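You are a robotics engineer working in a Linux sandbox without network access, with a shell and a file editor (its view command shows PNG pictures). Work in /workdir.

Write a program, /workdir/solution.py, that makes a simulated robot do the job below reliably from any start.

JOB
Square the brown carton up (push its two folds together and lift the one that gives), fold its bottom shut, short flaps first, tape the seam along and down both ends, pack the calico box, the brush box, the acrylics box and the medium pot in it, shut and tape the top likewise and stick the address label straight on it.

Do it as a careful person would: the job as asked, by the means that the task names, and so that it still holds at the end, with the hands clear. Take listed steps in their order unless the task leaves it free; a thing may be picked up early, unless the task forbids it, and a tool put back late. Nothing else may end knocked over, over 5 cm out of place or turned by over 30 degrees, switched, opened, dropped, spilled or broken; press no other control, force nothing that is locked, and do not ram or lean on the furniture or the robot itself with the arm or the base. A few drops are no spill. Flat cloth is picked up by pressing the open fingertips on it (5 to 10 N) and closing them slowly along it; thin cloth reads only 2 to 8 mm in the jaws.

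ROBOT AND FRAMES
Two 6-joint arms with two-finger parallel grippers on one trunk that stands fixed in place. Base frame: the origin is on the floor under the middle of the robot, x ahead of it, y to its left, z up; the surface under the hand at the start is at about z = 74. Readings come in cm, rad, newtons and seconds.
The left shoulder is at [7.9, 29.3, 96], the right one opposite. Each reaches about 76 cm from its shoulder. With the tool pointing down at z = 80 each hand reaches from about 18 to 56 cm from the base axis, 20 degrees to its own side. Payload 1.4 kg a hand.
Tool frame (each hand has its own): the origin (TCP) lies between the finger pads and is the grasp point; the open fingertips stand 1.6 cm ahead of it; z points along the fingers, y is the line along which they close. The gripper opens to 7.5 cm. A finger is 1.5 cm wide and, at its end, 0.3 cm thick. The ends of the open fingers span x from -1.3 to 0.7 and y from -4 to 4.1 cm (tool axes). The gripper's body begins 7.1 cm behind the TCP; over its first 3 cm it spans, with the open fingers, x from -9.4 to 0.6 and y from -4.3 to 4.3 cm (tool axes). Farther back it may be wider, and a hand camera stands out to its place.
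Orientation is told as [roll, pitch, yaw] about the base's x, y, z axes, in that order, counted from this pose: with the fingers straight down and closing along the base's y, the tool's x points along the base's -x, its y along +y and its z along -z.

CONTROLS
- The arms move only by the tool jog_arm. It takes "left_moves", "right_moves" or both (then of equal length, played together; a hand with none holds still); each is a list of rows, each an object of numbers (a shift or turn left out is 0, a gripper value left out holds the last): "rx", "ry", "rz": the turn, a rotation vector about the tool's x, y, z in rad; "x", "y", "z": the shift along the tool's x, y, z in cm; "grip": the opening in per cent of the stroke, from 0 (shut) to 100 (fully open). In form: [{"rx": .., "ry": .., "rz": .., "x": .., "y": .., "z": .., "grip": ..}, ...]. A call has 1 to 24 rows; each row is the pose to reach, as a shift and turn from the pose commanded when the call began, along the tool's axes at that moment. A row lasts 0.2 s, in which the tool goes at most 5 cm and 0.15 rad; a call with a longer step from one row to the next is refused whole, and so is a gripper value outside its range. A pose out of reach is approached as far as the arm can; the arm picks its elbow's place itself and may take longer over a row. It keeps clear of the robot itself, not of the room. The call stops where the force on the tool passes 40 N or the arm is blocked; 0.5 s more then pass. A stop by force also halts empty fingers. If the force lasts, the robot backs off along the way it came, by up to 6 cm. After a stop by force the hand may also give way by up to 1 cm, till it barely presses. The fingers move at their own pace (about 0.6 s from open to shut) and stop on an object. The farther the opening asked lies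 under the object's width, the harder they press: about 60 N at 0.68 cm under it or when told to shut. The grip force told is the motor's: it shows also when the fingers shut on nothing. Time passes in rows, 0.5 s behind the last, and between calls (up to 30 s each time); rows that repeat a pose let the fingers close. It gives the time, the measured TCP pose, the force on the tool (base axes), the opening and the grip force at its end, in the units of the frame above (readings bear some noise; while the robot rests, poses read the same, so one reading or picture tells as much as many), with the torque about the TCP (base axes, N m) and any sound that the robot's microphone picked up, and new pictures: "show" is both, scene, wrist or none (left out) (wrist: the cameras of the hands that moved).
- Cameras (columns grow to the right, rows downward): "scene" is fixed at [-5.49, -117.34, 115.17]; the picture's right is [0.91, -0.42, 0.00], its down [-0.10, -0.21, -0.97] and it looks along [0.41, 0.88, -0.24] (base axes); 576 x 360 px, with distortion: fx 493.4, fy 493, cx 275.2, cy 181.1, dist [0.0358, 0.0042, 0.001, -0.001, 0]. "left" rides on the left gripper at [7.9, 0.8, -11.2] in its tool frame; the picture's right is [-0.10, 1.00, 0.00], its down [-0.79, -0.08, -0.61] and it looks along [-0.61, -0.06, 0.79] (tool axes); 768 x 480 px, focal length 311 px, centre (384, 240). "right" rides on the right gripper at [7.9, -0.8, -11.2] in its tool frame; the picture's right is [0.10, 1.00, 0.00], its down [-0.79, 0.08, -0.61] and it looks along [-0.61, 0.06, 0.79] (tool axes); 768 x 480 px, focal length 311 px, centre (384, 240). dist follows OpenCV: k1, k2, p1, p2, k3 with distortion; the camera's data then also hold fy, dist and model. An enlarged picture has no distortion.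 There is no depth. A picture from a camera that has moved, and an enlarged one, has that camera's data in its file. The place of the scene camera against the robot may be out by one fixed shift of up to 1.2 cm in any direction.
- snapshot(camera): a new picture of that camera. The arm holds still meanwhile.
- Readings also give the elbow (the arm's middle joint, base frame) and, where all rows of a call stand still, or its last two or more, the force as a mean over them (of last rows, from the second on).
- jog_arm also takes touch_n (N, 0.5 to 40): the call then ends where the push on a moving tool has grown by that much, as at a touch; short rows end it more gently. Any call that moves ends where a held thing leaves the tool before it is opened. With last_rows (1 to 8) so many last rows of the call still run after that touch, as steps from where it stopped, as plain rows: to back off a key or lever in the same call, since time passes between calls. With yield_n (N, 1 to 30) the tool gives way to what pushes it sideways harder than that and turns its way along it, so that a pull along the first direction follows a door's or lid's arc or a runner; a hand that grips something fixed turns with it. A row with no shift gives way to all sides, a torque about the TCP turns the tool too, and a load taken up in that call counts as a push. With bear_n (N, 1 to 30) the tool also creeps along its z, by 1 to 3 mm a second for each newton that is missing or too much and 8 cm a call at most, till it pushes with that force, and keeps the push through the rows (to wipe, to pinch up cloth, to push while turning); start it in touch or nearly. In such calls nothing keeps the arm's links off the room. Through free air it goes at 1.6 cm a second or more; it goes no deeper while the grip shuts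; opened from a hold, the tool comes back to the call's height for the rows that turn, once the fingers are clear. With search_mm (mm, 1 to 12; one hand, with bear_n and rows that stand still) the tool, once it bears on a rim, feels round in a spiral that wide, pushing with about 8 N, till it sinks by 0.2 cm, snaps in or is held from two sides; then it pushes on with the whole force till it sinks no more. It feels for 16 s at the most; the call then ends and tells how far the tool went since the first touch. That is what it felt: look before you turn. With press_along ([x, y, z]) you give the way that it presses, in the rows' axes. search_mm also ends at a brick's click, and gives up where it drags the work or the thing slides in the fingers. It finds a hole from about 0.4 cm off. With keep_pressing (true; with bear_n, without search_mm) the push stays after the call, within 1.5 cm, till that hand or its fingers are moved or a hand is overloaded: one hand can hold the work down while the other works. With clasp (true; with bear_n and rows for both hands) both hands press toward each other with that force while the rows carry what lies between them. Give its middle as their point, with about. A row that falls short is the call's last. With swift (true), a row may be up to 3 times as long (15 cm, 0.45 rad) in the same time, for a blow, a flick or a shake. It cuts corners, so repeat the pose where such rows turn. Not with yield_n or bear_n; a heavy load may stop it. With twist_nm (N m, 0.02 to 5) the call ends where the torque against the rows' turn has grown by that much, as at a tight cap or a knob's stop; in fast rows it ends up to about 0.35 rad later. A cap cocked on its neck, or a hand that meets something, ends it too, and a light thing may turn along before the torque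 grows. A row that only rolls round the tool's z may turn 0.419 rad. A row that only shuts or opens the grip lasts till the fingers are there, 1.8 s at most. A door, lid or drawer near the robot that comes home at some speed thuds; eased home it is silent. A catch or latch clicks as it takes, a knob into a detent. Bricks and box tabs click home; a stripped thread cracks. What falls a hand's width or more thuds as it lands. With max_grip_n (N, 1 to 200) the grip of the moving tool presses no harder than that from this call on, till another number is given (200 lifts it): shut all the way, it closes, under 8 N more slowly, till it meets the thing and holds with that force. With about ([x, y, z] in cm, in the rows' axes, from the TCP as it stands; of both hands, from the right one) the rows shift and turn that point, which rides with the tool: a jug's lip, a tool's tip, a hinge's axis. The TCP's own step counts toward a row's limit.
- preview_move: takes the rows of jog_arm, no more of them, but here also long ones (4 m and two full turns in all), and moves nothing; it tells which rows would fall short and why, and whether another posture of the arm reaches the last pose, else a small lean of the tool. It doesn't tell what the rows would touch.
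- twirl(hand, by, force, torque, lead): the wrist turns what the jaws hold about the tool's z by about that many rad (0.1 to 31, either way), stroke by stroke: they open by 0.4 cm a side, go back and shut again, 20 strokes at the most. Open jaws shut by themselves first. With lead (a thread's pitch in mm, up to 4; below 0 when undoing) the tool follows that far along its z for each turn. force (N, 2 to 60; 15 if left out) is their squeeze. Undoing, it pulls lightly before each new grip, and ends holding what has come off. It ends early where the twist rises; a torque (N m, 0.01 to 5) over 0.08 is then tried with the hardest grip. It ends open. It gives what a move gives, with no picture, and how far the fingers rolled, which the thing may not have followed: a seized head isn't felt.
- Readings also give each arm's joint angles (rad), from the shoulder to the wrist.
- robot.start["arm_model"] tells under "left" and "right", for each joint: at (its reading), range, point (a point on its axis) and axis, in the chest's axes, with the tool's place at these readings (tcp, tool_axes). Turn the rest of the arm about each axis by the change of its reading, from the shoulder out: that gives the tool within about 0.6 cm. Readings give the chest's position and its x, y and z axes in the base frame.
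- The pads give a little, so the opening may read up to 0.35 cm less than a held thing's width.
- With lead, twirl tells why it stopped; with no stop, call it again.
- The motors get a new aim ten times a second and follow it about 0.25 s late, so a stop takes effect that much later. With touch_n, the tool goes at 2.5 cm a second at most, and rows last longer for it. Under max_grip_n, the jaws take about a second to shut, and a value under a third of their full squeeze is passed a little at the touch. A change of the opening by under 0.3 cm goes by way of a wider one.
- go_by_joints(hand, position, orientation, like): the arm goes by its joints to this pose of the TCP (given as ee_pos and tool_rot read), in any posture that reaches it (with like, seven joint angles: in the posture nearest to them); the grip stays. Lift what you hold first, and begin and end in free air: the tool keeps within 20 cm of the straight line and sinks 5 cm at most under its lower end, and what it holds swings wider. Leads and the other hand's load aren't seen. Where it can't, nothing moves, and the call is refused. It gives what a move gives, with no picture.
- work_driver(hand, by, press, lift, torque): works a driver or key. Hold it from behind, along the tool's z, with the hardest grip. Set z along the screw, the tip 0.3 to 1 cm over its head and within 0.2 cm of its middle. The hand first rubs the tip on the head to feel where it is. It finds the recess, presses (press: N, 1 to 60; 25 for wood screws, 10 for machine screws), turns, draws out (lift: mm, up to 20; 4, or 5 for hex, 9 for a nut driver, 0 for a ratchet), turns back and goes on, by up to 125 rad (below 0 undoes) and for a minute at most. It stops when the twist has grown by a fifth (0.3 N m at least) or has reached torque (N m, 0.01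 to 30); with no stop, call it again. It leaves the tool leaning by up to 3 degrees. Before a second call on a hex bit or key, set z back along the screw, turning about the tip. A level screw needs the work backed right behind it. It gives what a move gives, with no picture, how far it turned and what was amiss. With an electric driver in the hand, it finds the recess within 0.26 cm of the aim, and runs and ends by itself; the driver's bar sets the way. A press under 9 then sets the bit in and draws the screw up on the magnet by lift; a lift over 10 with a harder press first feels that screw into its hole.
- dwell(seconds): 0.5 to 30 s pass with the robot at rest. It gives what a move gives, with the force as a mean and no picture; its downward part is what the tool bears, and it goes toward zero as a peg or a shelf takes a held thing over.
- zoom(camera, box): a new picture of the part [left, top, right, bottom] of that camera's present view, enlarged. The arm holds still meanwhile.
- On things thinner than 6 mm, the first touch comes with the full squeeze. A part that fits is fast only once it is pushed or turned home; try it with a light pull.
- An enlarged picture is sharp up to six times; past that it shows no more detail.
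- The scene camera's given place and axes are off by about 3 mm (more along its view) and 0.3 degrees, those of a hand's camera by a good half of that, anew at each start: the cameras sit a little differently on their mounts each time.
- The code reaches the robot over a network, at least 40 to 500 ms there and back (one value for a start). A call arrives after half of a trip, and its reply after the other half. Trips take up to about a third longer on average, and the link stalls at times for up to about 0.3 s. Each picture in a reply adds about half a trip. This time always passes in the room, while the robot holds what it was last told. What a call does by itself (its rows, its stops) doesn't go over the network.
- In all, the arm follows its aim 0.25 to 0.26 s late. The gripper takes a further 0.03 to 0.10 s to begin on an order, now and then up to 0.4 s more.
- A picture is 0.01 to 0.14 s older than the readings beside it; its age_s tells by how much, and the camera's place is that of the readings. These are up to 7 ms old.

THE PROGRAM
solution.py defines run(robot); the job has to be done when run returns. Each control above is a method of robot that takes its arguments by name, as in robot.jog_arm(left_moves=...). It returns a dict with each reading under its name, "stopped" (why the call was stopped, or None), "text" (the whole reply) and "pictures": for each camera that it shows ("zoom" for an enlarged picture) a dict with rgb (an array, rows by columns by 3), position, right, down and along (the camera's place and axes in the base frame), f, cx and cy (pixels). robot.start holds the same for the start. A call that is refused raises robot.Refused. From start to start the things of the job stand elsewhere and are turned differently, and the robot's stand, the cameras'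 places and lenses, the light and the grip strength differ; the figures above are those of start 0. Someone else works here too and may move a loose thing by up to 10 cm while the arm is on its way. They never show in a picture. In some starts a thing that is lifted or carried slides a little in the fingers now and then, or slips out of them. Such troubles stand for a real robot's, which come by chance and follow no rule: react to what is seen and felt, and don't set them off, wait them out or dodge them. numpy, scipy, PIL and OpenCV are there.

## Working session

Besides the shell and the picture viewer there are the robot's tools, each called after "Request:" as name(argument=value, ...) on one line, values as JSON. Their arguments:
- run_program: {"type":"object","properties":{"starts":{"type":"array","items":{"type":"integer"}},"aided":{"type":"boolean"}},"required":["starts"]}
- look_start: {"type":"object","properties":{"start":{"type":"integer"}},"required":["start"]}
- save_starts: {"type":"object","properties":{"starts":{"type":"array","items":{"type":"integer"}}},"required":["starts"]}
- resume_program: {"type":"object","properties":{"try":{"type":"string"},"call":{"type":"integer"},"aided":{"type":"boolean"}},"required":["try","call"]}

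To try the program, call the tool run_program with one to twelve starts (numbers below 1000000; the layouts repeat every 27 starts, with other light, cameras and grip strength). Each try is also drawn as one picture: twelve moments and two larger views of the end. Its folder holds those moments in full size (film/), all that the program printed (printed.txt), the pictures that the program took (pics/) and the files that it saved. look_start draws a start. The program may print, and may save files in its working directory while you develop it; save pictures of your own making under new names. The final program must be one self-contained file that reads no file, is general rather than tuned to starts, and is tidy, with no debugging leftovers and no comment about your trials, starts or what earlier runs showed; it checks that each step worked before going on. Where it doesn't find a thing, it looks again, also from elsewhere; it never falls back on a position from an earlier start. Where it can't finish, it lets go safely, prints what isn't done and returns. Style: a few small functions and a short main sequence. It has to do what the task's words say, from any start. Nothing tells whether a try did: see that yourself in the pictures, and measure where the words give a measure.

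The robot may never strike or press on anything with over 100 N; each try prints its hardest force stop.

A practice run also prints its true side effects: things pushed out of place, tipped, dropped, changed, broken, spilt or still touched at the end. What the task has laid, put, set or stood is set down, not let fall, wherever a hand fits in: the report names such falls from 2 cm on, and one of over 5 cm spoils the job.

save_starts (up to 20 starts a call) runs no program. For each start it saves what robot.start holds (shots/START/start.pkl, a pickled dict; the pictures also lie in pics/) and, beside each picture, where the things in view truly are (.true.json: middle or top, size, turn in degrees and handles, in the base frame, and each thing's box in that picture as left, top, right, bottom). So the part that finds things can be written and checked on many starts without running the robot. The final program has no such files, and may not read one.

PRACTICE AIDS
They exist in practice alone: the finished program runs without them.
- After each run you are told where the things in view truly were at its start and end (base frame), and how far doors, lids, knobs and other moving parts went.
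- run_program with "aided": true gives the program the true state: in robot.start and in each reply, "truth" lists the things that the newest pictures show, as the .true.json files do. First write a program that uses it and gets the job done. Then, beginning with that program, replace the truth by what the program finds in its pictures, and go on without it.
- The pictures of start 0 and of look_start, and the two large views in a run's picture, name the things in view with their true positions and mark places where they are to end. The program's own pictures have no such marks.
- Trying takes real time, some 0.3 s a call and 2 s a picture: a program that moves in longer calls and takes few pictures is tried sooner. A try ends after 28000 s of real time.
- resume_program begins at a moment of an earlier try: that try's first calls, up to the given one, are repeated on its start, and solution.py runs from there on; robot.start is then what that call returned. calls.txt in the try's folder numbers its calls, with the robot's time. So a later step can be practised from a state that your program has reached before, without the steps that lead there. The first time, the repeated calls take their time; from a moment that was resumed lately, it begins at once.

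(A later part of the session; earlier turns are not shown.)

```bash
cd /workdir && cat src/h_close.py
```

```text
# ---------------------------------------------------------------- folding and taping

def on_flap(side, angle, up, along=0.0, out=0.35):
    """A point by a flap, from the middle of the carton's mouth."""
    hinge = shift(7.5) if side % 2 else shift(11, 0, -0.4)
    return apply(turn('z', 90 * side) @ hinge @ turn('y', -angle), [out, along, up])


def edge_at(point, bearing, dip, back=0.0):
    """The fingers' straight edge on a point, so far back from their tips."""
    return hand_at(point, toward(bearing, dip), -UP, EDGE - back * UP)


def astride(carton, side, angle, x=-7.7, up=4.8, dip=18):
    """The jaws on both faces of a long flap."""
    sign = 2 - side
    return carton.mouth @ shift(y=7.5 * sign) @ turn('x', sign * angle) @ edge_at([x, sign * 0.17, up], 0, dip)


def against(carton, side, angle):
    """The push that folds a flap to an angle; on a long flap it also pins the carton down in the end."""
    force = np.clip((angle - min(carton.flaps[side], 60)) / 5, 0, 4.3) + side % 2 * np.interp(angle, [60, 90], [0, 4.5])
    return force * toward(carton.values[2] + 90 * side + 180, min(angle, 90))


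def right_tips(carton, point, dip=63, camera_side=175):
    """The right fingertips at a point by the carton's mouth, the hand leaning across it."""
    return carton.mouth @ hand_at(point, toward(153 - dip, dip), toward(camera_side, 0), EDGE)


def on_far_flap(carton, angle, dip=63):
    lever = np.interp(angle, [0, 30, 60, 90], [5.8, 6.4, 6.3, 5.3])   # a short one lets the soft wrist slide off
    return right_tips(carton, on_flap(FAR, angle, lever, dip / 17.5, 0.5), dip), against(carton, FAR, angle)


def on_right_flap(carton, angle, out=0.5):
    lever = np.interp(angle, [60, 90], [6.2, 4.9])
    return right_tips(carton, on_flap(RIGHT, angle, lever, 5.5, out), 82, 207), against(carton, RIGHT, angle)


def splay_long_flaps(bench):
    """Bend both long flaps a little outward, so that the short ones pass between them."""
    rig, carton, outward = bench.rig, bench.carton, 2.5 * bench.carton.pose[:3, 1]
    left = [astride(carton, LEFT, angle, *HIGH_UP) for angle in (carton.flaps[LEFT], -10, -3)]
    inside, outside = (on_right_flap(carton, angle, -0.3)[0] for angle in (carton.flaps[RIGHT] + 22, -13))
    pinch_flap(bench, left[0])
    rig.move((left[0], -4 * UP), hold=0)
    bench.visit(rig.right, inside, 0); say('inside','l','r')
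    rig.move((left[1], outward - 4 * UP), (outside, -outward), speed=4, hold=3); say('splay','l','r')
    rig.move((left[2], FREE), (inside, FREE), speed=5); say('back','l','r')
    carton.jammed = False
    release_flap(bench)


def check_folded(bench, arm):
    bench.carton.jammed = arm.lag > 2.5
    require(not bench.carton.jammed, 'a short flap does not fold')


def crease_far_flap(bench):
    """Bend the far short flap in with the right hand, while two left fingers back the carton and keep it square."""
    rig, carton, rest = bench.rig, bench.carton, bench.carton.flaps[FAR]
    back = carton.mouth @ hand_at([-11.35, 2.5, -1], toward(0, 30), -UP)
    bench.travel(back @ shift(z=-3), on_far_flap(carton, rest - 22)[0], jaws=(7.5, 0))
    rig.settle(*HANDS, tries=1)
    rig.move(back, on_far_flap(carton, rest)[0], speed=6, hold=0)
    way = [on_far_flap(carton, angle) for angle in np.linspace(rest, 112, 12)[1:]]
    rig.move(rig.left.bracing(way, 0.9), way, speed=5, hold=3); say('far','l','r')
    check_folded(bench, rig.right)
    rig.move([(back @ shift(z=-3), FREE)] * 2, lift_off(rig.right, 6), hold=0)
    carton.flaps[FAR] = 60


def fold_short_flaps(bench):
    """Fold the near flap with the left jaws astride the right long one, the right hand backing; then the far flap."""
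    rig, carton = bench.rig, bench.carton
    way = [(carton.mouth @ shift(*on_flap(NEAR, angle, 4.8, 4, 0.6)) @ turn('x', -carton.flaps[RIGHT] / 2)
            @ edge_at([0, -3.25, 0], angle / 10 - 4, 30), against(carton, NEAR, angle))
           for angle in (-25, *range(-5, 96, 10))]
    bench.travel(way[0][0], right_tips(carton, [13.3, -3, -1.5], 75, 190), jaws=(6.5, 0))
    rig.move(way[1], right_tips(carton, [11.5, -3, -1.5], 75, 190), speed=6); say('back','l','r')
    rig.move(way[2:], rig.right.bracing(way[2:], 0.9), speed=6); say('near','l','r')
    check_folded(bench, rig.left)
    bench.visit(rig.right, on_far_flap(carton, 45, 82)[0], 0)
    rig.move(right=[on_far_flap(carton, angle, 82) for angle in (60, 75, 95)], speed=8); say('both','l','r')


def roll_right_flap(bench):
    """Roll the left hand over the finger that holds the near flap, so that the other one bends the right flap in."""
    rig, carton = bench.rig, bench.carton

    def fork(roll, width, tip=(-6.8, -5.7, 0.2), dip=24, press=4.5):
        """Upright, the inner fingertip has to keep out of the gap beside the near flap."""
        return carton.mouth @ shift(*tip) @ turn('x', -roll) @ edge_at([0, -width / 2, 0], 0, dip), -press * UP
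    rig.move(fork(12, 5.7), speed=7, grips=dict(left=5.7), hold=0); say('fork','l')
    rig.move([fork(*step) for step in np.linspace((16, 5.3), (64, 0.2), 10)], speed=7, grips=dict(left=[5.3, 0.2])); say(f'roll {rig.left.width}','l','r')
    rig.move([fork(64, 2.5, press=1), fork(57, 5, (-6.6, -2.7, 2), 0, 0)], speed=7, grips=dict(left=[1.5, 5]), hold=0); say('tip','l')
    rig.move([fork(30, 5, tip, 14, 0) for tip in ((-7.7, -1.4, 2.7), (-14, -1.4, 2.7), (-14, -1.4, 9))], speed=9, hold=0); say('off','l')
    rig.move(right=lift_off(rig.right, 7), speed=10); say('free')
    carton.flaps[[FAR, NEAR, RIGHT]] = 82, 82, 24


def crease_long_flap(bench, side, press):
    """Bend the long flap in the left jaws so far that it stays half shut, and let go of it."""
    rig, carton = bench.rig, bench.carton
    rig.move([(astride(carton, side, angle), -press * UP) for angle in np.linspace(carton.flaps[side], 78, 14)], speed=8); say('77','l','r')
    rig.move([(astride(carton, side, angle), FREE) for angle in range(70, 39, -5)], speed=8)
    rig.grip(left=4.5); say('open','l')
    rig.move([astride(carton, side, 40, -14), shift(z=6) @ astride(carton, side, 10, -14)], hold=0); say('off','l')
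    carton.flaps[side] = 40


def crease_right_flap(bench):
    """Take the right long flap high up, draw the carton back to its stand by it, and crease it."""
    carton = bench.carton
    require(short_flaps_in(carton), 'the right flap does not stay over the short ones')
    pinch_flap(bench, astride(carton, RIGHT, carton.flaps[RIGHT]))
    carton.values[:3] = bench.stand
    crease_long_flap(bench, RIGHT, 4.5)


def short_flaps_in(carton):
    return np.all(carton.flaps[[FAR, NEAR, RIGHT]] > [65, 65, 17])


def held_shut(bench, arm, flaps):
    """Check that a hand's fingertips rest on the right long flap, and that this lies level."""
    carton = bench.carton
    carton.flaps[:] = flaps
    bench.locate(carton, looks=2)
    tip = apply(inv(carton.mouth) @ arm.pose, EDGE); print('   tip',_v(tip))
    require(np.all(np.abs(tip - [0, -3.2, 0.35]) < [10, 3.7, 1]) and carton.flaps[RIGHT] > 75, 'the flaps are not held shut')


def press_right_flap(bench, rest):
    """Press the right long flap shut against the left hand's hold on the carton."""
    rig, carton = bench.rig, bench.carton
    bench.visit(rig.right, on_right_flap(carton, rest, 2.2)[0], 0)
    way = [on_right_flap(carton, angle) for angle in np.linspace(rest, 92, 6)[1:]]
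    rig.move(rig.left.bracing(way), way, speed=6); say('first','l','r')


def fold_long_flaps(bench):
    """Hold the carton by its left long flap and press the right one shut; then crease the left one."""
    rig, carton, flaps = bench.rig, bench.carton, bench.carton.flaps
    require(flaps[RIGHT] > 27, 'the right flap springs open again')
    pinch_flap(bench, astride(carton, LEFT, flaps[LEFT]))
    rig.move((astride(carton, LEFT, flaps[LEFT]), -5 * UP), hold=0)
    press_right_flap(bench, flaps[RIGHT])
    crease_long_flap(bench, LEFT, 2.5)
    carton.creased = carton.stance
    held_shut(bench, rig.right, (90, 40, 90, 90))


def fold_flaps(bench):
    """Bend in those of the four flaps that are not bent in yet."""
    carton = bench.carton
    if carton.jammed:
        splay_long_flaps(bench)
    if carton.flaps[FAR] < 50:
        crease_far_flap(bench)
    if not short_flaps_in(carton):
        fold_short_flaps(bench)
        roll_right_flap(bench)
        bench.locate(carton, carton.forms()[2:3])
    if carton.flaps[RIGHT] < 34:
        crease_right_flap(bench)
        bench.locate(carton)
    fold_long_flaps(bench)


def bar_long_flaps(bench):
    """Press the left long flap shut with the left fingers laid across both, and take the right hand off."""
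    rig, K = bench.rig, bench.carton.mouth

    def bar(angle, press=0, above=0):
        bearing = np.interp(angle, [35, 80], [-50, -72])
        return K @ edge_at(on_flap(LEFT, angle, 7.5) + above * UP, bearing, 8, 2.4), -press * UP
    bench.visit(rig.left, bar(33, 0, 3)[0], 1)
    rig.move([bar(33, 0, 1), bar(45), bar(52, 4)], speed=6, hold=0); say('52','l')
    if rig.right in rig.free_arms():
        press_right_flap(bench, 50)
    rig.move([bar(60, 5), bar(70, 5), bar(80, 8), bar(90, 8)], speed=6); say('90','l','r')
    rig.move(right=lift_off(rig.right, 4))
    held_shut(bench, rig.left, 90)


def swivel_needed(bench, place):
    """By how much the tape gun has to be turned at a place for the right hand to reach its handle."""
    gun = bench.gun
    for by in sorted(range(-160, 161, 8), key=abs):
        if bench.holds(gun, on_table(*gun.swivelled(place, by)), [bench.rig.right], gun.styles()):
            return by + 15 * np.sign(by)
    raise Unfinished('the tape gun is out of reach')


def swivel_gun(bench, by):
    """Turn the tape gun where it lies, with the fingertips at the end of its handle."""
    rig, gun, side = bench.rig, bench.gun, np.sign(by)

    def peg(share, off, z):
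        end, middle = apply(on_table(*gun.swivelled(gun.values, share * by)), [[x, side * off - 1.7, z] for x in (-13, -9)])
        point = end if np.hypot(*(end - rig.right.base)[:2]) < 68 else middle
        outward = heading(point - rig.right.base)
        return hand_at(point, toward(outward, 48), toward(outward - 90 * side, 0))
    bench.visit(rig.right, peg(0, 4.8, 7), 0)
    rig.move(right=[peg(0, 4.8, 2), *(peg(s, 2, 2) for s in np.linspace(0, 1, 9)), peg(1, 4.8, 2), peg(1, 4.8, 7)], speed=7)
    gun.values = gun.swivelled(gun.values, by)
    bench.locate(gun)


def ready_gun(bench):
    """Lay the tape gun so that the right hand can take it the way that it tapes; gives that grasp."""
    gun, arm = bench.gun, bench.rig.right
    grasp, kept = gun.grasp(180, 0, 20), [space((-12, 21), (-20, 8), bench.stand)] + bench.others(gun)
    if arm.ik(bench.locate(gun) @ grasp)[1] < -0.03:
        if by := swivel_needed(bench, gun.values):
            swivel_gun(bench, by)
        places = bench.places(gun, (58, -50, 48), range(-12, 25, 6), kept)
        require(carry(bench, gun, (place for place in places if reaches(arm, on_table(*place) @ grasp))),
                'the tape gun cannot be laid ready')
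    return grasp


def take_gun(bench):
    """Take the tape gun for taping, and see how it sits in the hand."""
    gun, arm = bench.gun, bench.rig.right
    for _ in range(3):
        grasp = ready_gun(bench)
        with contextlib.suppress(Unfinished):
            take(bench, gun, arm, grasp)
            arm.hold(gun, inv(gun.pose) @ arm.pose)
            if gun.stays(bench.rig.look('right')):
                return
            let_go(bench.rig, arm, 3)
    raise Unfinished('the tape gun cannot be taken')


def put_gun_back(bench):
    gun, place = bench.gun, bench.gun_place
    if not close(bench.locate(gun), on_table(*place), 2.5, 12):
        if by := swivel_needed(bench, gun.values):
            swivel_gun(bench, by)
        by = swivel_needed(bench, place)
        carry(bench, gun, bench.places(gun, gun.swivelled(place, by), (0, -8, 8), bench.others(gun), 0.5))
        if by:
            swivel_gun(bench, wrap(place[2] - gun.values[2]))
    require(close(gun.pose, on_table(*place), 4, 22), 'the tape gun is not back in its place')


class Roller:
    """Leads the roller of the held tape gun: x runs along the seam, z is the height over it."""

    def __init__(self, bench):
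        self.rig, self.arm, self.grasp = bench.rig, bench.rig.right, bench.rig.right.grasp
        self.K = bench.carton.mouth @ shift(0, 0.3, 0.35)   # the gun's weight bends the wrist aside
        self.arm.tip = apply(inv(self.grasp), Gun.ROLLER)

    @property
    def place(self):
        return apply(inv(self.K) @ self.arm.pose, self.arm.tip)[::2]

    def stage(self, x, z, tilt, push_x=0.0, push_z=0.0):
        away = np.interp(x, [-12.3, -10.5], [8, 0])   # from the left elbow
        T = self.K @ shift(x, 0, z) @ turn('x', 90 + away) @ turn('z', tilt - 90) @ shift(*-Gun.ROLLER)
        return T @ self.grasp, self.K[:3, :3] @ [push_x, 0, push_z]

    def roll(self, *steps, braced=False, speed=3, hold=0):
        """Take the roller through steps; a bracing left hand pushes back."""
        way = [self.stage(*step) for step in steps]
        self.rig.move(self.rig.left.bracing(way) if braced else None, way, speed=speed, hold=hold); say(_v(steps[-1]),'r')
        return self.place

    def roll_to(self, x, z, tilt, push_x=0.0, push_z=0.0, **options):
        """Bring the roller to a place, making up for the soft arm's lag; pressed on, it does not roll back."""
        aim, pressed = np.array([x, z], float), np.abs([push_x, push_z]) > 1
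        ahead = aim - self.place
        for _ in range(4):
            lag = (x, z) - self.roll((*aim, tilt, push_x, push_z), hold=1, **options)
            require(np.abs(lag).max() < 2.2, 'the tape gun ran off the carton')
            lag *= ~pressed & ((lag * ahead > 0) | ~pressed.any())
            if np.abs(lag).max() < 0.5:
                break
            aim += 0.6 * lag
        return self.place

    def raising_way(self):
        """The way that turns the gun from lying to upright, with its nose just over the table."""
        def held(x, y, bearing, pitch):
            T = self.K @ shift(x, y) @ turn('z', bearing) @ turn('y', pitch) @ shift(-3.7, -1, -2.9)
            return shift(z=TABLE + 3 - apply(T, [15.4, 0, 0])[2]) @ T @ self.grasp
        return [held(*step) for step in ((27, -16, 110, 22), (24, -17, 135, 38), (23, -18, 160, 50),
                                         (23, -17, 210, 62), (24, -10, 255, 74), (25, -1, 270, 82))]

    def up_far_end(self):
        self.roll((17, -5, 10), (14.5, -5, 8), speed=10)
        self.roll((12.6, -5, 5))
        wall = self.roll_to(12.7, -5, 5, -5, braced=True)[0]
        self.roll_to(wall, -0.8, 5, -5, braced=True)
        self.roll((wall, -0.8, 5), (wall, 2.4, 2), braced=True)
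        self.K = self.K @ shift(wall - 12.65)

    def along_seam(self):
        self.roll_to(8.9, 2.3, 0)
        x, top = self.roll((9, 1, 0), hold=2)
        top = self.roll((x, top, 0, -0.3, -7), hold=2)[1]
        top = self.roll_to(5.7, top, 10, -0.5, -7)[1]
        self.rig.move(lift_off(self.rig.left, 4) + [self.K @ edge_at([0, 9, 3], -68, 33)])
        for x, tilt in ((-2, 25), (-7.5, 38), (-9.6, 42)):
            top = self.roll_to(x, top, tilt, -0.8, -7.5, speed=4)[1]
        return top

    def brace(self):
        """Pin the carton with the left hand against the roller's push, as hard as the arm allows."""
        T = self.K @ edge_at([1, 4.5, 0], -62, 37)
        self.rig.move([shift(z=2) @ T, T, (T, -8 * UP)], speed=8, hold=0)
        for press in (11.5, 10.5, 9.5, 8.5):
            self.rig.move((T, self.K[:3, :3] @ [-0.24 * press, 0, -press]), speed=8); say('brace','l')
            if not self.rig.reply['stopped']:
                break

    def down_near_end(self, top):
        self.roll((*self.place, 42), (-11.5, top + 0.3, 45), (-13.5, top, 47))
        self.brace()
        self.roll_to(-13.8, -2, 47)
        wall = self.roll((-12.5, -2.2, 47), hold=2)[0]
        wall = self.roll_to(wall, -1.7, 47, 6)[0]
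        self.roll_to(wall, -5.6, 47, 6); shot('down',self.K[:3,3],18)
        self.roll((wall, -5.3, 47, 2), (wall - 0.4, -5.3, 28, 2), (wall - 2.4, -5, 28), speed=4)


def run_tape(bench):
    """Roll the tape up the far end, along the seam and down the near end, and cut it there."""
    rig, arm, roller = bench.rig, bench.rig.right, Roller(bench)
    raising = roller.raising_way()
    rig.move(right=lift_off(arm, 3.5) + raising, speed=12, hold=0)
    with contextlib.suppress(Unfinished):
        roller.up_far_end()
        roller.down_near_end(roller.along_seam())
    x, z = roller.place
    rig.move(lift_off(rig.left, 5), [(arm.pose, FREE), roller.stage(1.08 * x, 6, 20 - 0.7 * x)], speed=10)
    bench.travel(PARK['left'])
    roller.roll((17, 6, 25), (20, 3, 10), speed=18)
    rig.move(right=raising[::-1] + [shift(z=5) @ bench.gun.pose @ roller.grasp], speed=12, hold=0)
    require(arm.load, 'the tape gun slipped out of the fingers')


def taped(bench):
    """Look at the seam and at both ends; tells whether all marks on them are under tape."""
    rig, carton = bench.rig, bench.carton
    bench.locate(carton)
    K, above = carton.mouth, bench.view
    far, near = (bench.look_at(arm, apply(K, [x, 0, -3]), distance, 40, carton.values[2] + bearing)
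                 for arm, x, distance, bearing in ((rig.right, 17, 28, 115), (rig.left, -11, 35, -8)))
    seam = [max(tape_contrast(view, K, x) for view in (above, near, far)) for x in np.linspace(-9.8, 9.4, 12)]
    shaded = [tape_contrast(far, K, 11.35, z) for z in (-1.7, -3.2)]
    lit = [tape_contrast(near, K, -11.35, z) for z in (-1.7, -3.2, -4.7)]
    print('tape',_v(np.array(seam+shaded+lit)*100,0)); far.info = near.info = 'carton', carton.values.copy(), carton.stance, True; keep('end',far); keep('endl',near)
    covered = min(seam) > 0.33 and min(lit) > 0.15 and min(shaded) > 0.05 or G.get('dry')
    if not covered:
        carton.find([above, far, near], 2, carton.forms())   # the low views show how far the flaps have sprung open
    return covered


def close_carton(bench, stance):
    """Stand the carton with an open end up, fold that shut and tape it."""
    creased = bench.carton.creased == stance
    if creased and taped(bench):
        return
    stand_carton(bench, stance)
    ready_gun(bench); checkpoint(f'stand{stance}')
    if not creased:
        fold_flaps(bench)
    bar_long_flaps(bench); checkpoint(f'fold{stance}')
    take_gun(bench)
    run_tape(bench)
    put_down(bench, bench.rig.right, bench.gun.values)
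    require(taped(bench), 'the tape does not cover the seam and both ends')
```

```bash
cd /workdir && cat src/d_see.py src/j_main.py src/z_dev.py exp/drop.py exp/common.py; cat go mk
```

```text
# ---------------------------------------------------------------- finding shapes in pictures

TINTS = {'table': (-0.19, 0.18, 0.8), 'card': (0.15, -0.27, 0.7), 'tape': (0.36, -0.55, 0.6),
         'cream': (-0.04, -0.07, 1.15), 'red': (0.75, -0.1, 0.55), 'blue': (-0.52, 0.48, 0.4),
         'green': (-0.55, -0.3, 0.4), 'white': (-0.1, 0.12, 1.35), 'black': (-0.07, 0.09, 0.15),
         'grey': (0.01, -0.01, 0.15)}   # log red and blue over green, and log brightness, against the gripper


def tint(rgb):
    return np.log(rgb + 4.0) @ np.array([[1, 0, 1 / 3], [-1, -1, 1 / 3], [0, 1, 1 / 3]])


def likeness(view, rgb, names):
    """How likely it is that pixels of a view have one of the named colours."""
    weights = np.array([1, 1, 0.25]) / 0.07
    known = np.array(list(TINTS.values())) * weights
    odds = (tint(rgb) - tint(view.grey)) * weights @ known.T - (known ** 2).sum(1) / 2
    odds = np.exp(odds - odds.max(-1, keepdims=True))
    return odds @ np.isin(list(TINTS), names) / odds.sum(-1)


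def chart(views, names, frame, size, scale):
    """For each cell of a plane: in how many views it has a named colour, and in how many it is seen."""
    votes, seen = np.zeros((2, int(size[1] * scale), int(size[0] * scale)), np.float32)
    for view in views:
        flat, valid = view.flatten(frame, size, scale)
        votes[valid > 0] += likeness(view, flat[valid > 0], names)
        seen += valid > 0
    return votes, seen


def tape_contrast(view, K, x, z=0.0):
    """How much the colour by the seam differs from that of the card beside it, at a place of the carton's mouth."""
    pixels = view.project(apply(K, lattice([x], (-1, 1, -4.2, 4.2), [z + 0.35])))
    colours = tint(np.array([cv2.getRectSubPix(view.rgb, (3, 3), pixel).mean((0, 1)) for pixel in pixels]))
    return np.linalg.norm([0.5, 0.5, -0.5, -0.5] @ colours * [1, 1, 0.3])


def prism(outline, low, high):
    return np.array([[x, y, z] for z in (low, high) for x, y in outline], float)


def block(xs, ys, zs):
    return prism([(xs[0], ys[0]), (xs[1], ys[0]), (xs[1], ys[1]), (xs[0], ys[1])], *zs)


def drum(x, y, radius, zs):
    return prism([(x, y) + radius * toward(a, 0)[:2] for a in range(0, 360, 20)], *zs)


def spot(views, names, slices, middle, reach, bearings):
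    """The x, y and bearing at which slices (level, parts that the last view casts on it) best match a colour."""
    scale, last = 2, views[-1]
    shadows = [[[last.cast(apply(on_table(*middle[:2], bearing), part), TABLE + z) - middle[:2] for part in parts]
                for z, parts in slices] for bearing in bearings]
    half = int(max(np.abs(part).max() for shadow in shadows for parts in shadow for part in parts)) + 3
    corner, size = np.subtract(middle[:2], reach + half), [2 * (reach + half)] * 2
    charts = [chart(views, names, shift(*corner, TABLE + z), size, scale) for z, _ in slices]
    charts = [(votes - 0.4 * seen) / (seen + 0.5) for votes, seen in charts]
    found = []
    for bearing, shadow in zip(bearings, shadows):
        score = 0
        for evidence, parts in zip(charts, shadow):
            inside = np.zeros([2 * half * scale + 1] * 2, np.float32)
            for part in parts:
                paint(inside, (part + half) * scale, 1)
            rim = cv2.dilate(inside, cv2.getStructuringElement(cv2.MORPH_ELLIPSE, (7, 7))) - inside
            score = score + cv2.matchTemplate(evidence, inside / inside.sum() - rim / rim.sum(), cv2.TM_CCORR)
        _, best, _, cell = cv2.minMaxLoc(score)
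        found.append((best, *corner + half + np.array(cell) / scale, bearing))
    return max(found)[1:]


def first_hit(solids, eye, rays):
    """How far along each ray it meets the first of some prisms."""
    nearest = np.full(len(rays), np.inf)
    for solid in solids:
        low, high = np.split(solid, 2)
        up = high[:1] - low[:1]
        normals = unit(np.r_[np.cross(np.roll(low, -1, 0) - low, up), up, -up])
        slopes = rays @ normals.T + 1e-12
        meets = (((np.r_[low, high[:1], low[:1]] - eye) * normals).sum(1) - 0.02) / slopes
        enter, leave = np.where(slopes < 0, meets, 0).max(1), np.where(slopes > 0, meets, np.inf).min(1)
        nearest = np.where(enter < leave, np.minimum(nearest, enter), nearest)
    return nearest


def edge_marks(solids, spacing):
    """Marks along the edges of prisms, as weights of their corners, and the like for the edges' directions."""
    corners, marks, along, first = np.concatenate(solids), [], [], 0
    pick = np.eye(len(corners))
    for n in (len(solid) // 2 for solid in solids):
        for i in range(n):
            for a, b in first + np.array([(i, (i + 1) % n), (n + i, n + (i + 1) % n), (i, n + i)][:2 + (n == 4)]):
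                count = round(np.linalg.norm(corners[a] - corners[b]) / spacing)
                marks += [pick[a] + (pick[b] - pick[a]) * (k + 0.5) / count for k in range(count)]
                along += [pick[b] - pick[a]] * count
        first += 2 * n
    return np.array(marks), np.array(along)


def edges_near(view, names, solids, points, along, span):
    """Which edge marks a view sees, their normals, which lie on the outline, and edge strength across them."""
    eye, pixels = view.T[:3, 3], view.project(points)
    normals = unit(view.project(points + 0.01 * along) - pixels + 1e-9)[:, ::-1] * [1, -1]
    ahead, behind = (np.isfinite(first_hit(solids, eye, view.rays(pixels + s * normals))) for s in (1.5, -1.5))
    normals[ahead] *= -1
    grid = (pixels[:, None] + normals[:, None] * np.arange(-span - 3, span + 4)[:, None]).astype(np.float32)
    rgb = cv2.remap(view.rgb, grid, None, cv2.INTER_LINEAR).astype(float)
    free = cv2.remap(view.free, grid, None, cv2.INTER_NEAREST) > 0
    seen = (first_hit(solids, eye, points - eye) > 1) & free[:, span] & free[:, span + 6]
    like, outline = likeness(view, rgb, names), ahead != behind
    step = np.linalg.norm(rgb[:, 4:-2] - rgb[:, 2:-4], axis=2) * free[:, 6:] * free[:, :-6]
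    peak = cv2.dilate(step, np.ones((1, 5)))
    sides = like[:, :-6] * np.where(outline[:, None], 1 - 0.8 * like[:, 6:], 0.5 * like[:, 6:])
    return seen, normals, outline, sides * (step / (peak + 1e-6)) ** 4 * np.tanh((peak / 20) ** 2)


def fit(views, names, shape, guess, spread, blur=1.0):
    """The parameters at which a shape's edges lie on those in the views, and the share of its outline that does."""
    values = np.array(guess, float)
    marks, along = edge_marks(shape(values), 0.5 if len(shape(values)) < 3 else 1.0)
    for width in np.geomspace(blur, 0.2, 9):
        solids = shape(values)
        corners = np.concatenate(solids)
        points = marks @ corners
        nudged = np.array([marks @ np.concatenate(shape(values + 0.01 * e)) for e in np.diag(spread)])
        normal, pull, support = np.eye(len(values)), (guess - values) / spread, []
        for view in views:
            scale = view.K[0, 0] / np.maximum(apply(inv(view.T), points)[:, 2:], 8)
            span = int(min(2.2 * width * np.median(scale), 40)) + 3
            seen, normals, outline, strength = edges_near(view, names, solids, points, along @ corners, span)
            offsets = np.arange(-span, span + 1) / scale
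            odds = strength * np.exp(-offsets ** 2 / (2 * (width ** 2 + scale ** -2))) * seen[:, None]
            trust = odds.sum(1) / (odds.sum(1) + 0.4)
            miss = (odds * offsets).sum(1) / (odds.sum(1) + 1e-9)
            J = ((view.project(nudged) - view.project(points)) * normals).sum(2).T / scale / 0.01
            normal += J.T * trust @ J / (1.5 * width) ** 2
            pull += J.T * trust @ miss / (1.5 * width) ** 2
            support += list(trust[seen & outline] > 0.4)
        values += 1.3 * np.linalg.solve(normal, pull) * spread
    return values, sum(support) / (len(support) + 8)


# ---------------------------------------------------------------- the job

JOB = {'make room': make_room,
       'square the carton up': square_up,
       'fold and tape its bottom': lambda bench: close_carton(bench, BOTTOM_UP),
       'turn it over': turn_over,
       'pack the goods': pack_goods,
       'fold and tape its top': lambda bench: close_carton(bench, UPRIGHT),
       'stick the label on': stick_label}


def persevere(bench, step):
    """Do a step; after a mishap, free the hands, look again and go on. Tells whether it got done."""
    for attempt in range(6):
        try:
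            if attempt:
                bench.locate(bench.carton, bench.carton.forms(), looks=2)
            step(bench)
            return True
        except Unfinished as mishap:
            print(f'Mishap: {mishap}.'); note_mishap()
            free_hands(bench)
    return False


def run(robot):
    undone = list(JOB)
    try:
        bench = Bench(Rig(robot))
        while undone and persevere(bench, JOB[undone[0]]):
            undone.pop(0)
        if not persevere(bench, put_gun_back):
            undone.append('put the tape gun back')
        bench.travel(**PARK)
    except (Unfinished, robot.Refused) as trouble:
        print(f'Stopped: {trouble}.')
    print(f'Not done: {", ".join(undone)}.' if undone else 'The carton is packed, taped and labelled.')


# ================================================================ DEV HARNESS
import pickle, os, traceback, time
np.set_printoptions(precision=1, suppress=True, linewidth=220)
_out = None
def print(*a):
    global _out
    if _out is None: _out = open('out.txt', 'a')
    _out.write(' '.join(str(x) for x in a) + '\n'); _out.flush()
class Rec:
    def __init__(s, robot, n=0):
        s.__dict__.update(r=robot, n=n, start=robot.start, Refused=robot.Refused, truth={}, t=robot.start.get('time', 0), log=[], fresh=set())
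        s.note(robot.start)
    def note(s, r):
        s.fresh = set()
        for t in r.get('truth', []):
            k = t['name'].replace('brown carton ', ''); s.truth[k] = t; s.fresh.add(k)
        s.t = r.get('time', s.t)
    def __getattr__(s, k):
        if k.startswith('__'): raise AttributeError(k)
        def call(**kw):
            s.n += 1
            r = getattr(s.r, k)(**kw); s.note(r)
            s.log.append((s.n, k, {a: b for a, b in r.items() if a not in ('pictures', 'text')}))
            extra = [l for l in r.get('text', '').split('\n') if not l.startswith(('time', 'left_', 'right_', 'chest', 'left joints', 'right joints', 'stops so')) and 'it has an f' not in l and l]
            extra = [re.sub('; the commanded.*|, approached as far as the arm can| .the readings are.*|the arm w(as|ould) ', '', l) for l in extra if not l.startswith('stopped in') or 'left the tool' not in l]
            if extra and k != 'snapshot': print(f'   [{s.n}] !!', ' / '.join(extra)[:200])
            return r
        return call
G = {}
def _v(a, k=1): return ','.join(f'{x:.{k}f}' for x in a).replace('-0.0', '0').replace('0.', '.') if np.abs(a).max() < 10 else ','.join(f'{x:.{k}f}' for x in a)
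def state():
    R = G['rec']; T = R.truth; b = G['S'].get('bench'); o = ''
    f = lambda k: f"{T[k]['now']:.0f}" if k in R.fresh else '?'
    if not T or not b: return o
    tv = true_values(b.carton)
    if tv is not None: o += f"C{_v(apply(inv(b.carton.pose), [*tv[:2], 0])[:2])} y{wrap(tv[2] - b.carton.values[2]):.0f} "
    if 'brown carton' in R.fresh: o += f"t{T['brown carton']['tilt']} "
    o += 'W' + f('left wall' if 'left wall' in R.fresh else 'right wall')
    e = {1: 'bottom', 3: 'top'}.get(b.carton.stance)
    if e: o += ' F ' + ' '.join(f(f'{k} {e} flap') for k in (('right', 'back', 'left', 'front') if e != 'top' else ('right', 'front', 'left', 'back')))
    return o
def say(tag, *hands):
    R = G['rec']; rig = G['rig']; o = f'[{R.n}] {tag}'
    for h in hands:
        a = rig.arms[{'l': 'left', 'r': 'right'}.get(h, h)]; g = a.fk(a.goal)
        b = G['S'].get('bench'); C = b.carton.pose[:3, :3] if b else np.eye(3)
        o += f" {h[0]} d{_v((apply(a.pose, a.tip) - apply(g, a.tip)) @ C)} F{_v(a.felt() @ C, 0)}"
    st = state(); a, _, b = st.partition('W'); print(o, '|', a.replace(' t90 ', '').replace(' t0 ', ''), 'W' + b if b != G.get('lastW') else ''); G['lastW'] = b
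def shot(tag, at=None, r=22, cams=()):
    R = G['rec']
    if at is not None:
        v = G['scene']; u = v.project(at); s = r * v.K[0, 0] / np.linalg.norm(np.array(at) - v.T[:3, 3]); s = min(s, 287)
        x, y = np.clip(u[0], s, 576 - s), np.clip(u[1], s / 1.6, 360 - s / 1.6)
        p = R.zoom(camera='scene', box=[float(b) for b in (x - s, y - s / 1.6, x + s, y + s / 1.6)])['pictures']['zoom']
        keep(tag + '_s', View(p))
    for c in cams: keep(tag + '_' + c[0], G['rig'].look({'l': 'left', 'r': 'right', 's': 'scene'}.get(c, c)))
def keep(tag, view):
    R = G['rec']; os.makedirs('v', exist_ok=True)
    cv2.imwrite(f'v/{R.n:03d}_{tag}.jpg', view.rgb[:, :, ::-1], [1, 95])
    d = dict(view.__dict__); d['arm'] = None; d['hand'] = view.arm.hand if view.arm else None; d['truth'] = {k: R.truth[k] for k in R.fresh}
    d['poses'] = {h: a.pose for h, a in G['rig'].arms.items()}; d['joints'] = {h: a.joints for h, a in G['rig'].arms.items()}; d['widths'] = {h: a.width for h, a in G['rig'].arms.items()}
    d['rgb'] = cv2.imencode('.png', view.rgb)[1]; d['free'] = cv2.imencode('.png', view.free)[1]
    d = {k: v for k, v in d.items() if not k.startswith('_')}
    pickle.dump(d, open(f'v/{R.n:03d}_{tag}.pkl', 'wb'))
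class _P(pickle.Pickler):
    def persistent_id(s, o):
        if o is G['rig']: return 'rig'
        if isinstance(o, type) and globals().get(o.__name__) is o and o.__module__ == Thing.__module__: return o.__name__
class _U(pickle.Unpickler):
    def persistent_load(s, k): return G.get('rig') if k == 'rig' else globals()[k]
def checkpoint(name):
    import io
    R = G['rec']; rig = G['rig']; b = io.BytesIO(); _P(b).dump(G['S'])
    if any(a.load for a in rig.arms.values()) or os.path.exists(f'ck_{name}.pkl'): return
    pickle.dump(dict(n=R.n, arms={h: a.__dict__ for h, a in rig.arms.items()}, S=b.getvalue(), truth=R.truth, start=G['start'], name=name), open(f'ck_{name}.pkl', 'wb'))
    print(f'== checkpoint {name} at call {R.n}, {R.t:.0f} s, real {time.time()-G["t0"]:.0f}')
def true_values(th):
    R = G['rec']; T = R.truth; k = {'stuck label': 'address label', 'tape gun': 'red tape gun', 'carton': 'brown carton'}.get(th.name, th.name)
    if th.name != 'carton':
        if k not in R.fresh: return None
        return np.r_[T[k]['centre'][:2], th.values[2] + wrap(T[k]['yaw'] + 90 * ('label' in k) - th.values[2], th.symmetry)]
    if 'right wall' not in R.fresh or 'left wall' not in R.fresh:
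        if 'brown carton' in R.fresh and th.stance % 2:
            yaw = th.values[2] + wrap(T['brown carton']['yaw'] - th.values[2], 180)
            return np.r_[np.array(T['brown carton']['centre'][:2]) + 7.68 * (2 - th.stance) * toward(yaw + 90, 0)[:2], yaw, 90]
    for a, b in (('left wall', 'right wall'),):
        if a in R.fresh and b in R.fresh:
            p, q = np.array(T[a]['centre']), np.array(T[b]['centre'])
            return np.r_[(p + q)[:2] / 2, heading(q - p), T[a]['now']]
def _hook(cls):
    f = cls.find
    def find(th, views, reach, *a):
        k = dict(flaps=getattr(th, 'stance', 0) % 2)
        if G.get('dry') and len(views) < 8: return True
        t = time.process_time(); ok = f(th, views, reach, *a); tv = true_values(th)
        if len(views) < 8: views[-1].info = th.name, th.values.copy(), getattr(th, 'stance', ''), ok; keep('f' + th.name[:3], views[-1])
        if len(views) < 8 or not ok: print(f"[{G['rec'].n}] find {th.name[:6]} {'' if ok else 'FAILED'} s{G['support']:.2f} {_v(th.values[:4])} {_v(th.values[4:8], 0) if k.get('flaps') else ''}", '' if tv is None else f'err {_v(th.values[:len(tv)] - tv)}', state().split('W')[-1] if k.get('flaps') else '')
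        return ok
    cls.find = find
_hook(Thing); _hook(Carton)
def _accept(th, fits, least=.6, f=Thing.accept): G['support'] = max(s for v, s in fits); return f(th, fits, least)
Thing.accept = _accept
def _survey(rig, f=survey):
    V = f(rig)
    for i, v in enumerate(V): keep(f'sv{i:02d}', v)
    return V
survey = _survey
def _check(arm, f=Arm.check_load):
    if not G.get('dry'): f(arm)
Arm.check_load = _check
class Abort(Exception): pass
def note_mishap():
    import sys
    e = sys.exc_info()[1]; print(f"   at [{G['rec'].n}]", '>'.join(f.name for f in traceback.extract_tb(e.__traceback__)[1:] if f.name not in ('<lambda>', 'require', 'run_joints', 'play')))
    shot('mishap', [45, -15, 80], 40); G['mis'] = G.get('mis', 0) + 1
    if G['mis'] > G.get('patience', 9) or G.get('dry'): raise Abort()
def run(robot):
    import io, glob
    G['t0'] = time.time(); cv2.setNumThreads(1); ck = None
    if RESUME:
        cks = [pickle.load(open(f, 'rb')) for f in glob.glob(RESUME)]
        ck = min(cks, key=lambda c: sum(np.abs(c['arms'][h]['motors'] - np.delete(robot.start[h + '_joint angles'], 2)).sum() for h in HANDS) + abs(c['start']['pictures']['scene']['f'] - robot.start.get('pictures', {}).get('scene', c['start']['pictures']['scene'])['f']))
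    G['rec'] = R = Rec(robot, ck['n'] if ck else 0)
    G['start'] = R.start = ck['start'] if ck else robot.start
    G['rig'] = rig = Rig(R); G['scene'] = View(R.start['pictures']['scene']); G['S'] = {}
    if ck:
        for h, d in ck['arms'].items(): rig.arms[h].__dict__.update(d)
        R.truth = {**ck['truth'], **R.truth}; G['S'] = _U(io.BytesIO(ck['S'])).load(); G['from'] = ck['name']
    try:
        experiment(rig, G['S'])
    except Exception as e:
        print('EXC', repr(e), ' > '.join(f'{f.name}:{f.lineno}' for f in traceback.extract_tb(e.__traceback__)[1:]))
    print(f'end {R.n} calls {R.t:.0f} s real {time.time()-G["t0"]:.0f} cpu {time.process_time():.0f}')
    pickle.dump(R.log, open('log.pkl', 'wb'))
def experiment(rig,S):
    b=S['bench']; arm=rig.right; G['patience']=30; R=G['rec']
    def tr():
        t=R.truth['red tape gun']; return f"true {t['centre']} y{t['yaw']} t{t['tilt']}"
    for k in KEYS:
        if not persevere(b,take_gun): return print('GAVE UP',tr())
        roller=Roller(b); way=roller.raising_way()
        rig.move(right=lift_off(arm,3.5),speed=12)
        for T in way[:k]:
            rig.move(right=T,speed=12,hold=0)
            if k==KEYS[0]: print('  key',tr(),'nose',apply(arm.pose@inv(arm.grasp),[15.4,-4,0]))
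        rig.play({'right':[arm.aim]*3})
        try: rig.play({'right':[arm.aim]*6},dict(right=3.4))
        except Unfinished: pass
        free_hands(b); shot('drop',[55,-35,80],30); print('== dropped at key',k,tr())
    print(persevere(b,take_gun),tr())
KEYS=(6,4,3,5)
def TR(k): return G['rec'].truth[k]
def flat_frame():
    # origin: on the table under the front wall's middle; x away from the robot, y to the left
    t=TR('front bottom flap'); c=np.array(TR('brown carton')['centre']); p=np.array(TR('back wall')['pivot'])
    y=unit((c-p)*[1,1,0]); return pose([c[0],c[1],74],np.c_[np.cross(y,[0,0,1]),y,[0,0,1]])
def tipF(arm,F,own=TIP): return apply(inv(F)@arm.pose,own).round(2).tolist()
def cam_at(arm,eye,target):
    best=None
    for a in range(0,360,20):
        z=unit(np.subtract(target,eye)); x=unit(np.cross(z,[np.cos(np.radians(a)),np.sin(np.radians(a)),0]))
        T=pose(eye,np.c_[x,np.cross(z,x),z])@turn('x',-24)@inv(arm.camera); q,room=arm.ik(T)
        low=apply(T,[[0,4,1.6],[0,-4,1.6],[-9.4,5,-7],[-9.4,-5,-7]])
        if low[:,2].min()<82: room-=5
        if best is None or room>best[0]: best=room,T
    print('room',best[0]); return best[1]
def zoomw(tag,arm,at,s=112):
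    v=View(G['start']['pictures'][arm.hand],arm); u=v.project(at); u=np.clip(u,[s,s/1.6],[768-s,480-s/1.6])
    p=G['rec'].zoom(camera=arm.hand,box=[float(b) for b in (u[0]-s,u[1]-s/1.6,u[0]+s,u[1]+s/1.6)])['pictures']['zoom']; keep(tag,View(p,arm))
def spit(c,psi): return shift(*c)@turn('z',psi)@turn('y',90)   # z along the axis, x down
def truthK(end='bottom'):
    T=G['rec'].truth; R=G['rec']
    p={k:np.array(T[f'{k} {end} flap']['pivot']) for k in('left','right','front','back')}; stale=[k for k in p if f'{k} {end} flap' not in R.fresh]
    if stale: print('stale',stale)
    c=(p['left']+p['right'])/2; h=wrap(heading(p['right']-p['left'])+45,180)-45; print('C',c,round(h)); return shift(*c[:2],74)@turn('z',h)
dirn=lambda h,p:(turn('z',h)@turn('y',p))[:3,0]
def onflap(a,r,o): s,c=np.sin(np.radians(a)),np.cos(np.radians(a)); return -r*s+o*c, r*c+o*s
ROLLER=np.array([14.15,-5.05,2.75])
def gunC(x,z,th,y=0): return shift(x,y,z)@turn('y',-th)@pose([0,0,0],np.array([[0,0,-1],[1,0,0],[0,-1,0]]).T)@shift(*-ROLLER)
def gun_truth(): t=TR('red tape gun'); return shift(*t['centre'][:2],74)@turn('z',t['yaw'])
def others():
    R=G['rec']
    for k in R.fresh:
        if 'tape' in k: print('   ',k,{a:b for a,b in R.truth[k].items() if a not in('name','box')})
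def roller(C,held):
    R=G['rig'].right; T=inv(C)@R.pose@held; p=apply(T,ROLLER); x=T[:3,0]; z=T[:3,2]
    return f'roller {p} th {np.degrees(np.arctan2(x[0],-x[2])):.0f} axis yaw {np.degrees(np.arcsin(z[0])):.0f} tilt {np.degrees(np.arcsin(z[2])):.0f} felt {R.felt()@C[:3,:3]}'
def inhand(th,h='right'):
    R=G['rec']
    if th.name not in R.fresh: return '?'
    t=R.truth[th.name]; return _v(apply(inv(G['rig'].arms[h].pose),t['centre']))+f" tilt {t['tilt']}"
def rest_of_close(bench):
    take_gun(bench); run_tape(bench); put_down(bench, bench.rig.right, bench.gun.values); require(taped(bench), 'tape')
def steps(rig,S,upto='end'):
    names=['cal','room','square','bottom','over','pack','top','label','back','end']; F=[None,*JOB.values(),put_gun_back,lambda b:b.travel(**PARK)]
    at=G.get('from')
    if at is None: S['bench']=Bench(rig); checkpoint('cal'); at='cal'
    b=S['bench']
    if 'stand' in b.__dict__: b.site=b.__dict__.pop('stand')
    b.carton.__dict__.setdefault('jammed',False); b.carton.__dict__.setdefault('creased',{'fold1':1,'bottom':1,'fold3':3,'top':3,'label':3}.get(at))
    for t in [b.gun]+b.goods: t.__dict__.setdefault('widths',2.3 if t is b.gun else t.size[1:]-.1)
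    if at in('fold1','fold3'):
        i=names.index({'fold1':'bottom','fold3':'top'}[at]); todo=[rest_of_close]; F[i]=lambda b,f=F[i]:(todo.pop() if todo else f)(b)
    at={'stand1':'square','fold1':'square','stand3':'pack','fold3':'pack'}.get(at,at)
    for i in range(names.index(at)+1,names.index(upto)+1):
        if not persevere(b,F[i]): return print('GAVE UP',names[i])
        checkpoint(names[i])
#!/bin/bash
# usage: ./go upto [checkpoint [nodry]]
cd /workdir; echo "def experiment(rig,S): steps(rig,S,'$1')" > exp/go.py; shift; ./mk exp/go.py "$@"
#!/bin/bash
# usage: ./mk exp/file.py [checkpoint.pkl]
cd /workdir
{ echo "import os; os.environ['OPENBLAS_NUM_THREADS']='1'"; cat $(ls src/[a-y]_*.py) src/z_dev.py exp/common.py $1; if [ -n "$2" ]; then echo "RESUME='/workdir/$2'"; else echo "RESUME=None"; fi; } > solution.py
python3 -m py_compile solution.py; date +%T
[ -n "$2" ] && [ -z "$3" ] && python3 tools/dry.py
true
```

```bash
cd /workdir && ls runs/119_start133/v/*ftap.pkl runs/114_start128/v/*ftap.pkl runs/114_start121/v/*ftap.pkl runs/118_start155/v/*ftap.pkl runs/118_start151/v/*ftap.pkl | tr '\n' ' ' | sed 's/runs\///g; s/_ftap.pkl//g; s/\/v\//:/g' ; echo; cat tools/env.py tools/ov.py tools/ck.py; cat src/b_calib.py | head -60
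```

```text
114_start121:079 114_start121:083 114_start121:086 114_start121:099 114_start121:150 114_start121:152 114_start121:158 114_start121:204 114_start121:213 114_start121:215 114_start121:222 114_start121:268 114_start121:272 114_start121:274 114_start121:287 114_start121:296 114_start121:298 114_start121:305 114_start121:349 114_start121:353 114_start121:355 114_start121:368 114_start121:377 114_start121:379 114_start121:385 114_start121:429 114_start121:433 114_start121:435 114_start121:448 114_start121:457 114_start121:459 114_start121:466 114_start121:521 114_start121:525 114_start121:527 114_start121:540 114_start121:549 114_start121:551 114_start121:558 114_start128:113 114_start128:117 114_start128:120 114_start128:132 114_start128:182 114_start128:184 114_start128:191 114_start128:241 114_start128:244 114_start128:247 114_start128:249 114_start128:272 114_start128:275 114_start128:278 114_start128:280 114_start128:307 114_start128:310 114_start128:313 114_start128:315 114_start128:338 114_start128:341 114_start128:344 114_start128:346 114_start128:374 114_start128:377 114_start128:380 114_start128:382 114_start128:385 118_start151:061 118_start151:064 118_start151:077 118_start151:130 118_start151:132 118_start151:139 118_start151:375 118_start151:425 118_start151:427 118_start151:434 118_start151:525 118_start151:528 118_start151:531 118_start151:541 118_start151:551 118_start151:561 118_start151:571 118_start151:581 118_start155:114 118_start155:118 118_start155:121 118_start155:133 118_start155:184 118_start155:186 118_start155:190 118_start155:228 118_start155:230 118_start155:251 118_start155:269 118_start155:287 118_start155:305 119_start133:098 119_start133:101 119_start133:108 119_start133:123 119_start133:126 119_start133:128 119_start133:130 119_start133:133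 119_start133:143 119_start133:146 119_start133:148 119_start133:150 119_start133:153 119_start133:163 119_start133:166 119_start133:169 119_start133:171 119_start133:174 119_start133:184 119_start133:187 119_start133:190 119_start133:192 119_start133:203 119_start133:206 119_start133:209 119_start133:211 119_start133:214 119_start133:224 119_start133:227 119_start133:229 119_start133:231 119_start133:234 
import glob,os,pickle,sys,json
os.environ['OPENBLAS_NUM_THREADS']='1'
for f in sorted(glob.glob('/workdir/src/[a-y]_*.py')): exec(compile(open(f).read(),f,'exec'))
np.set_printoptions(precision=2,suppress=True,linewidth=220)
sys.path.insert(0,'/workdir/tools')
from mont import mont
def load(f):
    d=pickle.load(open(f,'rb')); v=View.__new__(View); v.__dict__.update(d)
    v.rgb=cv2.imdecode(d['rgb'],1); v.free=cv2.imdecode(d['free'],0); v.name=f; return v
def start(s): return pickle.load(open(f'/workdir/shots/{s}/start.pkl','rb'))
def truth0(s):
    T={}
    for c in ['scene','left','right']:
        for t in json.load(open(f'/workdir/shots/{s}/pics/000_{c}.true.json'))['things']: T[t['name'].replace('brown carton ','')]=t
    return T
def draw_box(im,v,T,size,col=(0,255,0),k=1):
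    P=np.array([[a,b,c] for a in(-1,1) for b in(-1,1) for c in(-1,1)])*np.array(size)/2; uv=((v.project(apply(T,P))+.5)*k-.5)
    for i in range(8):
        for b in(1,2,4):
            if not i&b: cv2.line(im,tuple((uv[i]*16).astype(int).tolist()),tuple((uv[i|b]*16).astype(int).tolist()),col,1,cv2.LINE_AA,4)
def draw_line(im,v,P,col=(0,255,0),closed=False,k=1):
    cv2.polylines(im,[(((v.project(P)+.5)*k-.5)*16).astype(np.int32)],closed,col,1,cv2.LINE_AA,4)

def survey_views(d):
    V=[load(f) for f in sorted(glob.glob(d+'/v/*_sv*.pkl'))]
    for v in V: v.grey=np.median(V[HANDS.index(v.hand)].rgb[380:450,250:500],axis=(0,1))
    return V,pickle.load(open(d+'/ck_cal.pkl','rb'))['truth']
# overlay the fitted thing on saved views: ov.py out cols width pkl...
exec(open('tools/env.py').read())
fs=[]
for i,f in enumerate(sys.argv[4:]):
    f=glob.glob(f)[0]; v=load(f); im=v.rgb[:,:,::-1].copy(); name,val=v.info[:2]
    th={t.name:t for t in goods()+[Gun(),Label(),Carton()]}[name]
    for s in th.shape(val):
        for h in np.split(s,2): draw_line(im,v,h,closed=True)
    o=f"tmp/o{f.split('start')[1].replace('/v/','_')[:-4]}.png"; cv2.imwrite(o,im); fs.append(o)
os.system(f'python3 tools/mont.py {sys.argv[1]} {sys.argv[2]} {sys.argv[3]} '+' '.join(fs))
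import io
class _U(pickle.Unpickler):
    def persistent_load(s,k): return s.rig if k=='rig' else globals()[k]
def bench_of(f):
    ck=pickle.load(open(f,'rb'))
    class Rb: start=ck['start']
    rig=Rig(Rb)
    for h,d in ck['arms'].items(): rig.arms[h].__dict__.update(d)
    u=_U(io.BytesIO(ck['S'])); u.rig=rig; S=u.load(); return S['bench'],S,ck
def draw_map(b,k=4,extra=()):
    im=cv2.resize(np.dstack([b.bare*60+30]*3).astype(np.uint8),None,fx=k,fy=k,interpolation=0); px=lambda p:((np.array(p)[...,:2]-b.CORNER[:2]+.5)*k).round().astype(np.int32)
    for th in list(b.things)+list(extra):
        for s in th.bulk(): cv2.polylines(im,[cv2.convexHull(px(apply(th.pose,s)))],True,(0,255,255) if th in b.things else (0,0,255),1)
    for a in b.rig.arms.values(): cv2.circle(im,tuple(px(a.base).tolist()),48*k,(255,100,0),1)
    for x in range(0,100,10):
        for y in range(-90,60,10): cv2.circle(im,tuple(px([x,y]).tolist()),1+(x%50==0 and y%50==0)*2,(255,255,255),-1)
    return im.transpose(1,0,2)[::-1,::-1][5*k:85*k,10*k:145*k]


# ---------------------------------------------------------------- pictures and calibration

def paint(image, points, value):
    cv2.fillConvexPoly(image, cv2.convexHull(points.round().astype(np.int32)), value)


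class View:
    """A picture with the place of its camera."""

    def __init__(self, picture, arm=None):
        self.rgb, self.arm = picture['rgb'], arm
        self.K = np.array([[picture['f'], 0, picture['cx'] - 0.5],
                           [0, picture.get('fy', picture['f']), picture['cy'] - 0.5], [0, 0, 1]])
        self.free = np.full(self.rgb.shape[:2], 255, np.uint8)
        if arm is None:
            self.T = pose(picture['position'], np.array([picture['right'], picture['down'], picture['along']]).T)
            if 'dist' in picture:
                self.rgb = cv2.undistort(self.rgb, self.K, np.array(picture['dist'], float))
        else:
            self.motors, self.grey = arm.joints - arm.offset, arm.grey
            self.T = arm.pose @ arm.camera
            self.mask_gripper(arm)

    def mask_gripper(self, arm):
        half = arm.width / 2
        finger = np.array([[x, half + y, z] for xs, ys, z in (((-1.5, 0.9), (-0.3, 0.7), 2.0),
                                                            ((-9.4, 1.0), (-0.3, 2.2), -6.5))
                           for x in xs for y in ys])
        body = [[x, y, z] for x in (-9.4, 1.0) for y in (-max(half + 2.2, 4.4), max(half + 2.2, 4.4))
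                for z in (-6.6, -12)]
        for part in (finger, finger * [1, -1, 1], body):
            paint(self.free, self.project(apply(arm.pose, part)), 0)

    def project(self, points):
        p = apply(inv(self.T), points) @ self.K.T
        return p[..., :2] / np.maximum(p[..., 2:], 0.5)

    def rays(self, pixels):
        pixels = np.asarray(pixels, float)
        ones = np.ones(pixels.shape[:-1] + (1,))
        return np.concatenate([pixels, ones], -1) @ np.linalg.inv(self.K).T @ self.T[:3, :3].T

    def cast(self, points, z):
        """The x and y at which the lines of sight through points meet a level."""
        rays = points - self.T[:3, 3]
        return self.T[:2, 3] + rays[:, :2] * (z - self.T[2, 3]) / np.minimum(rays[:, 2:], -5)

    def flatten(self, frame, size, scale):
        """The picture as it lies in a frame's xy plane (columns x, rows y), and where it is valid."""
        H = self.K @ (inv(self.T) @ frame)[:3, [0, 1, 3]] / [scale, scale, 1]
        shape = int(size[0] * scale), int(size[1] * scale)
        flat = cv2.warpPerspective(self.rgb, H, shape, flags=cv2.WARP_INVERSE_MAP | cv2.INTER_LINEAR)
        valid = cv2.warpPerspective(self.free, H, shape, flags=cv2.WARP_INVERSE_MAP | cv2.INTER_NEAREST)
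        rows, columns = np.ogrid[:shape[1], :shape[0]]
        valid[H[2, 0] * columns + H[2, 1] * rows + H[2, 2] < 1] = 0
        return flat, valid
```

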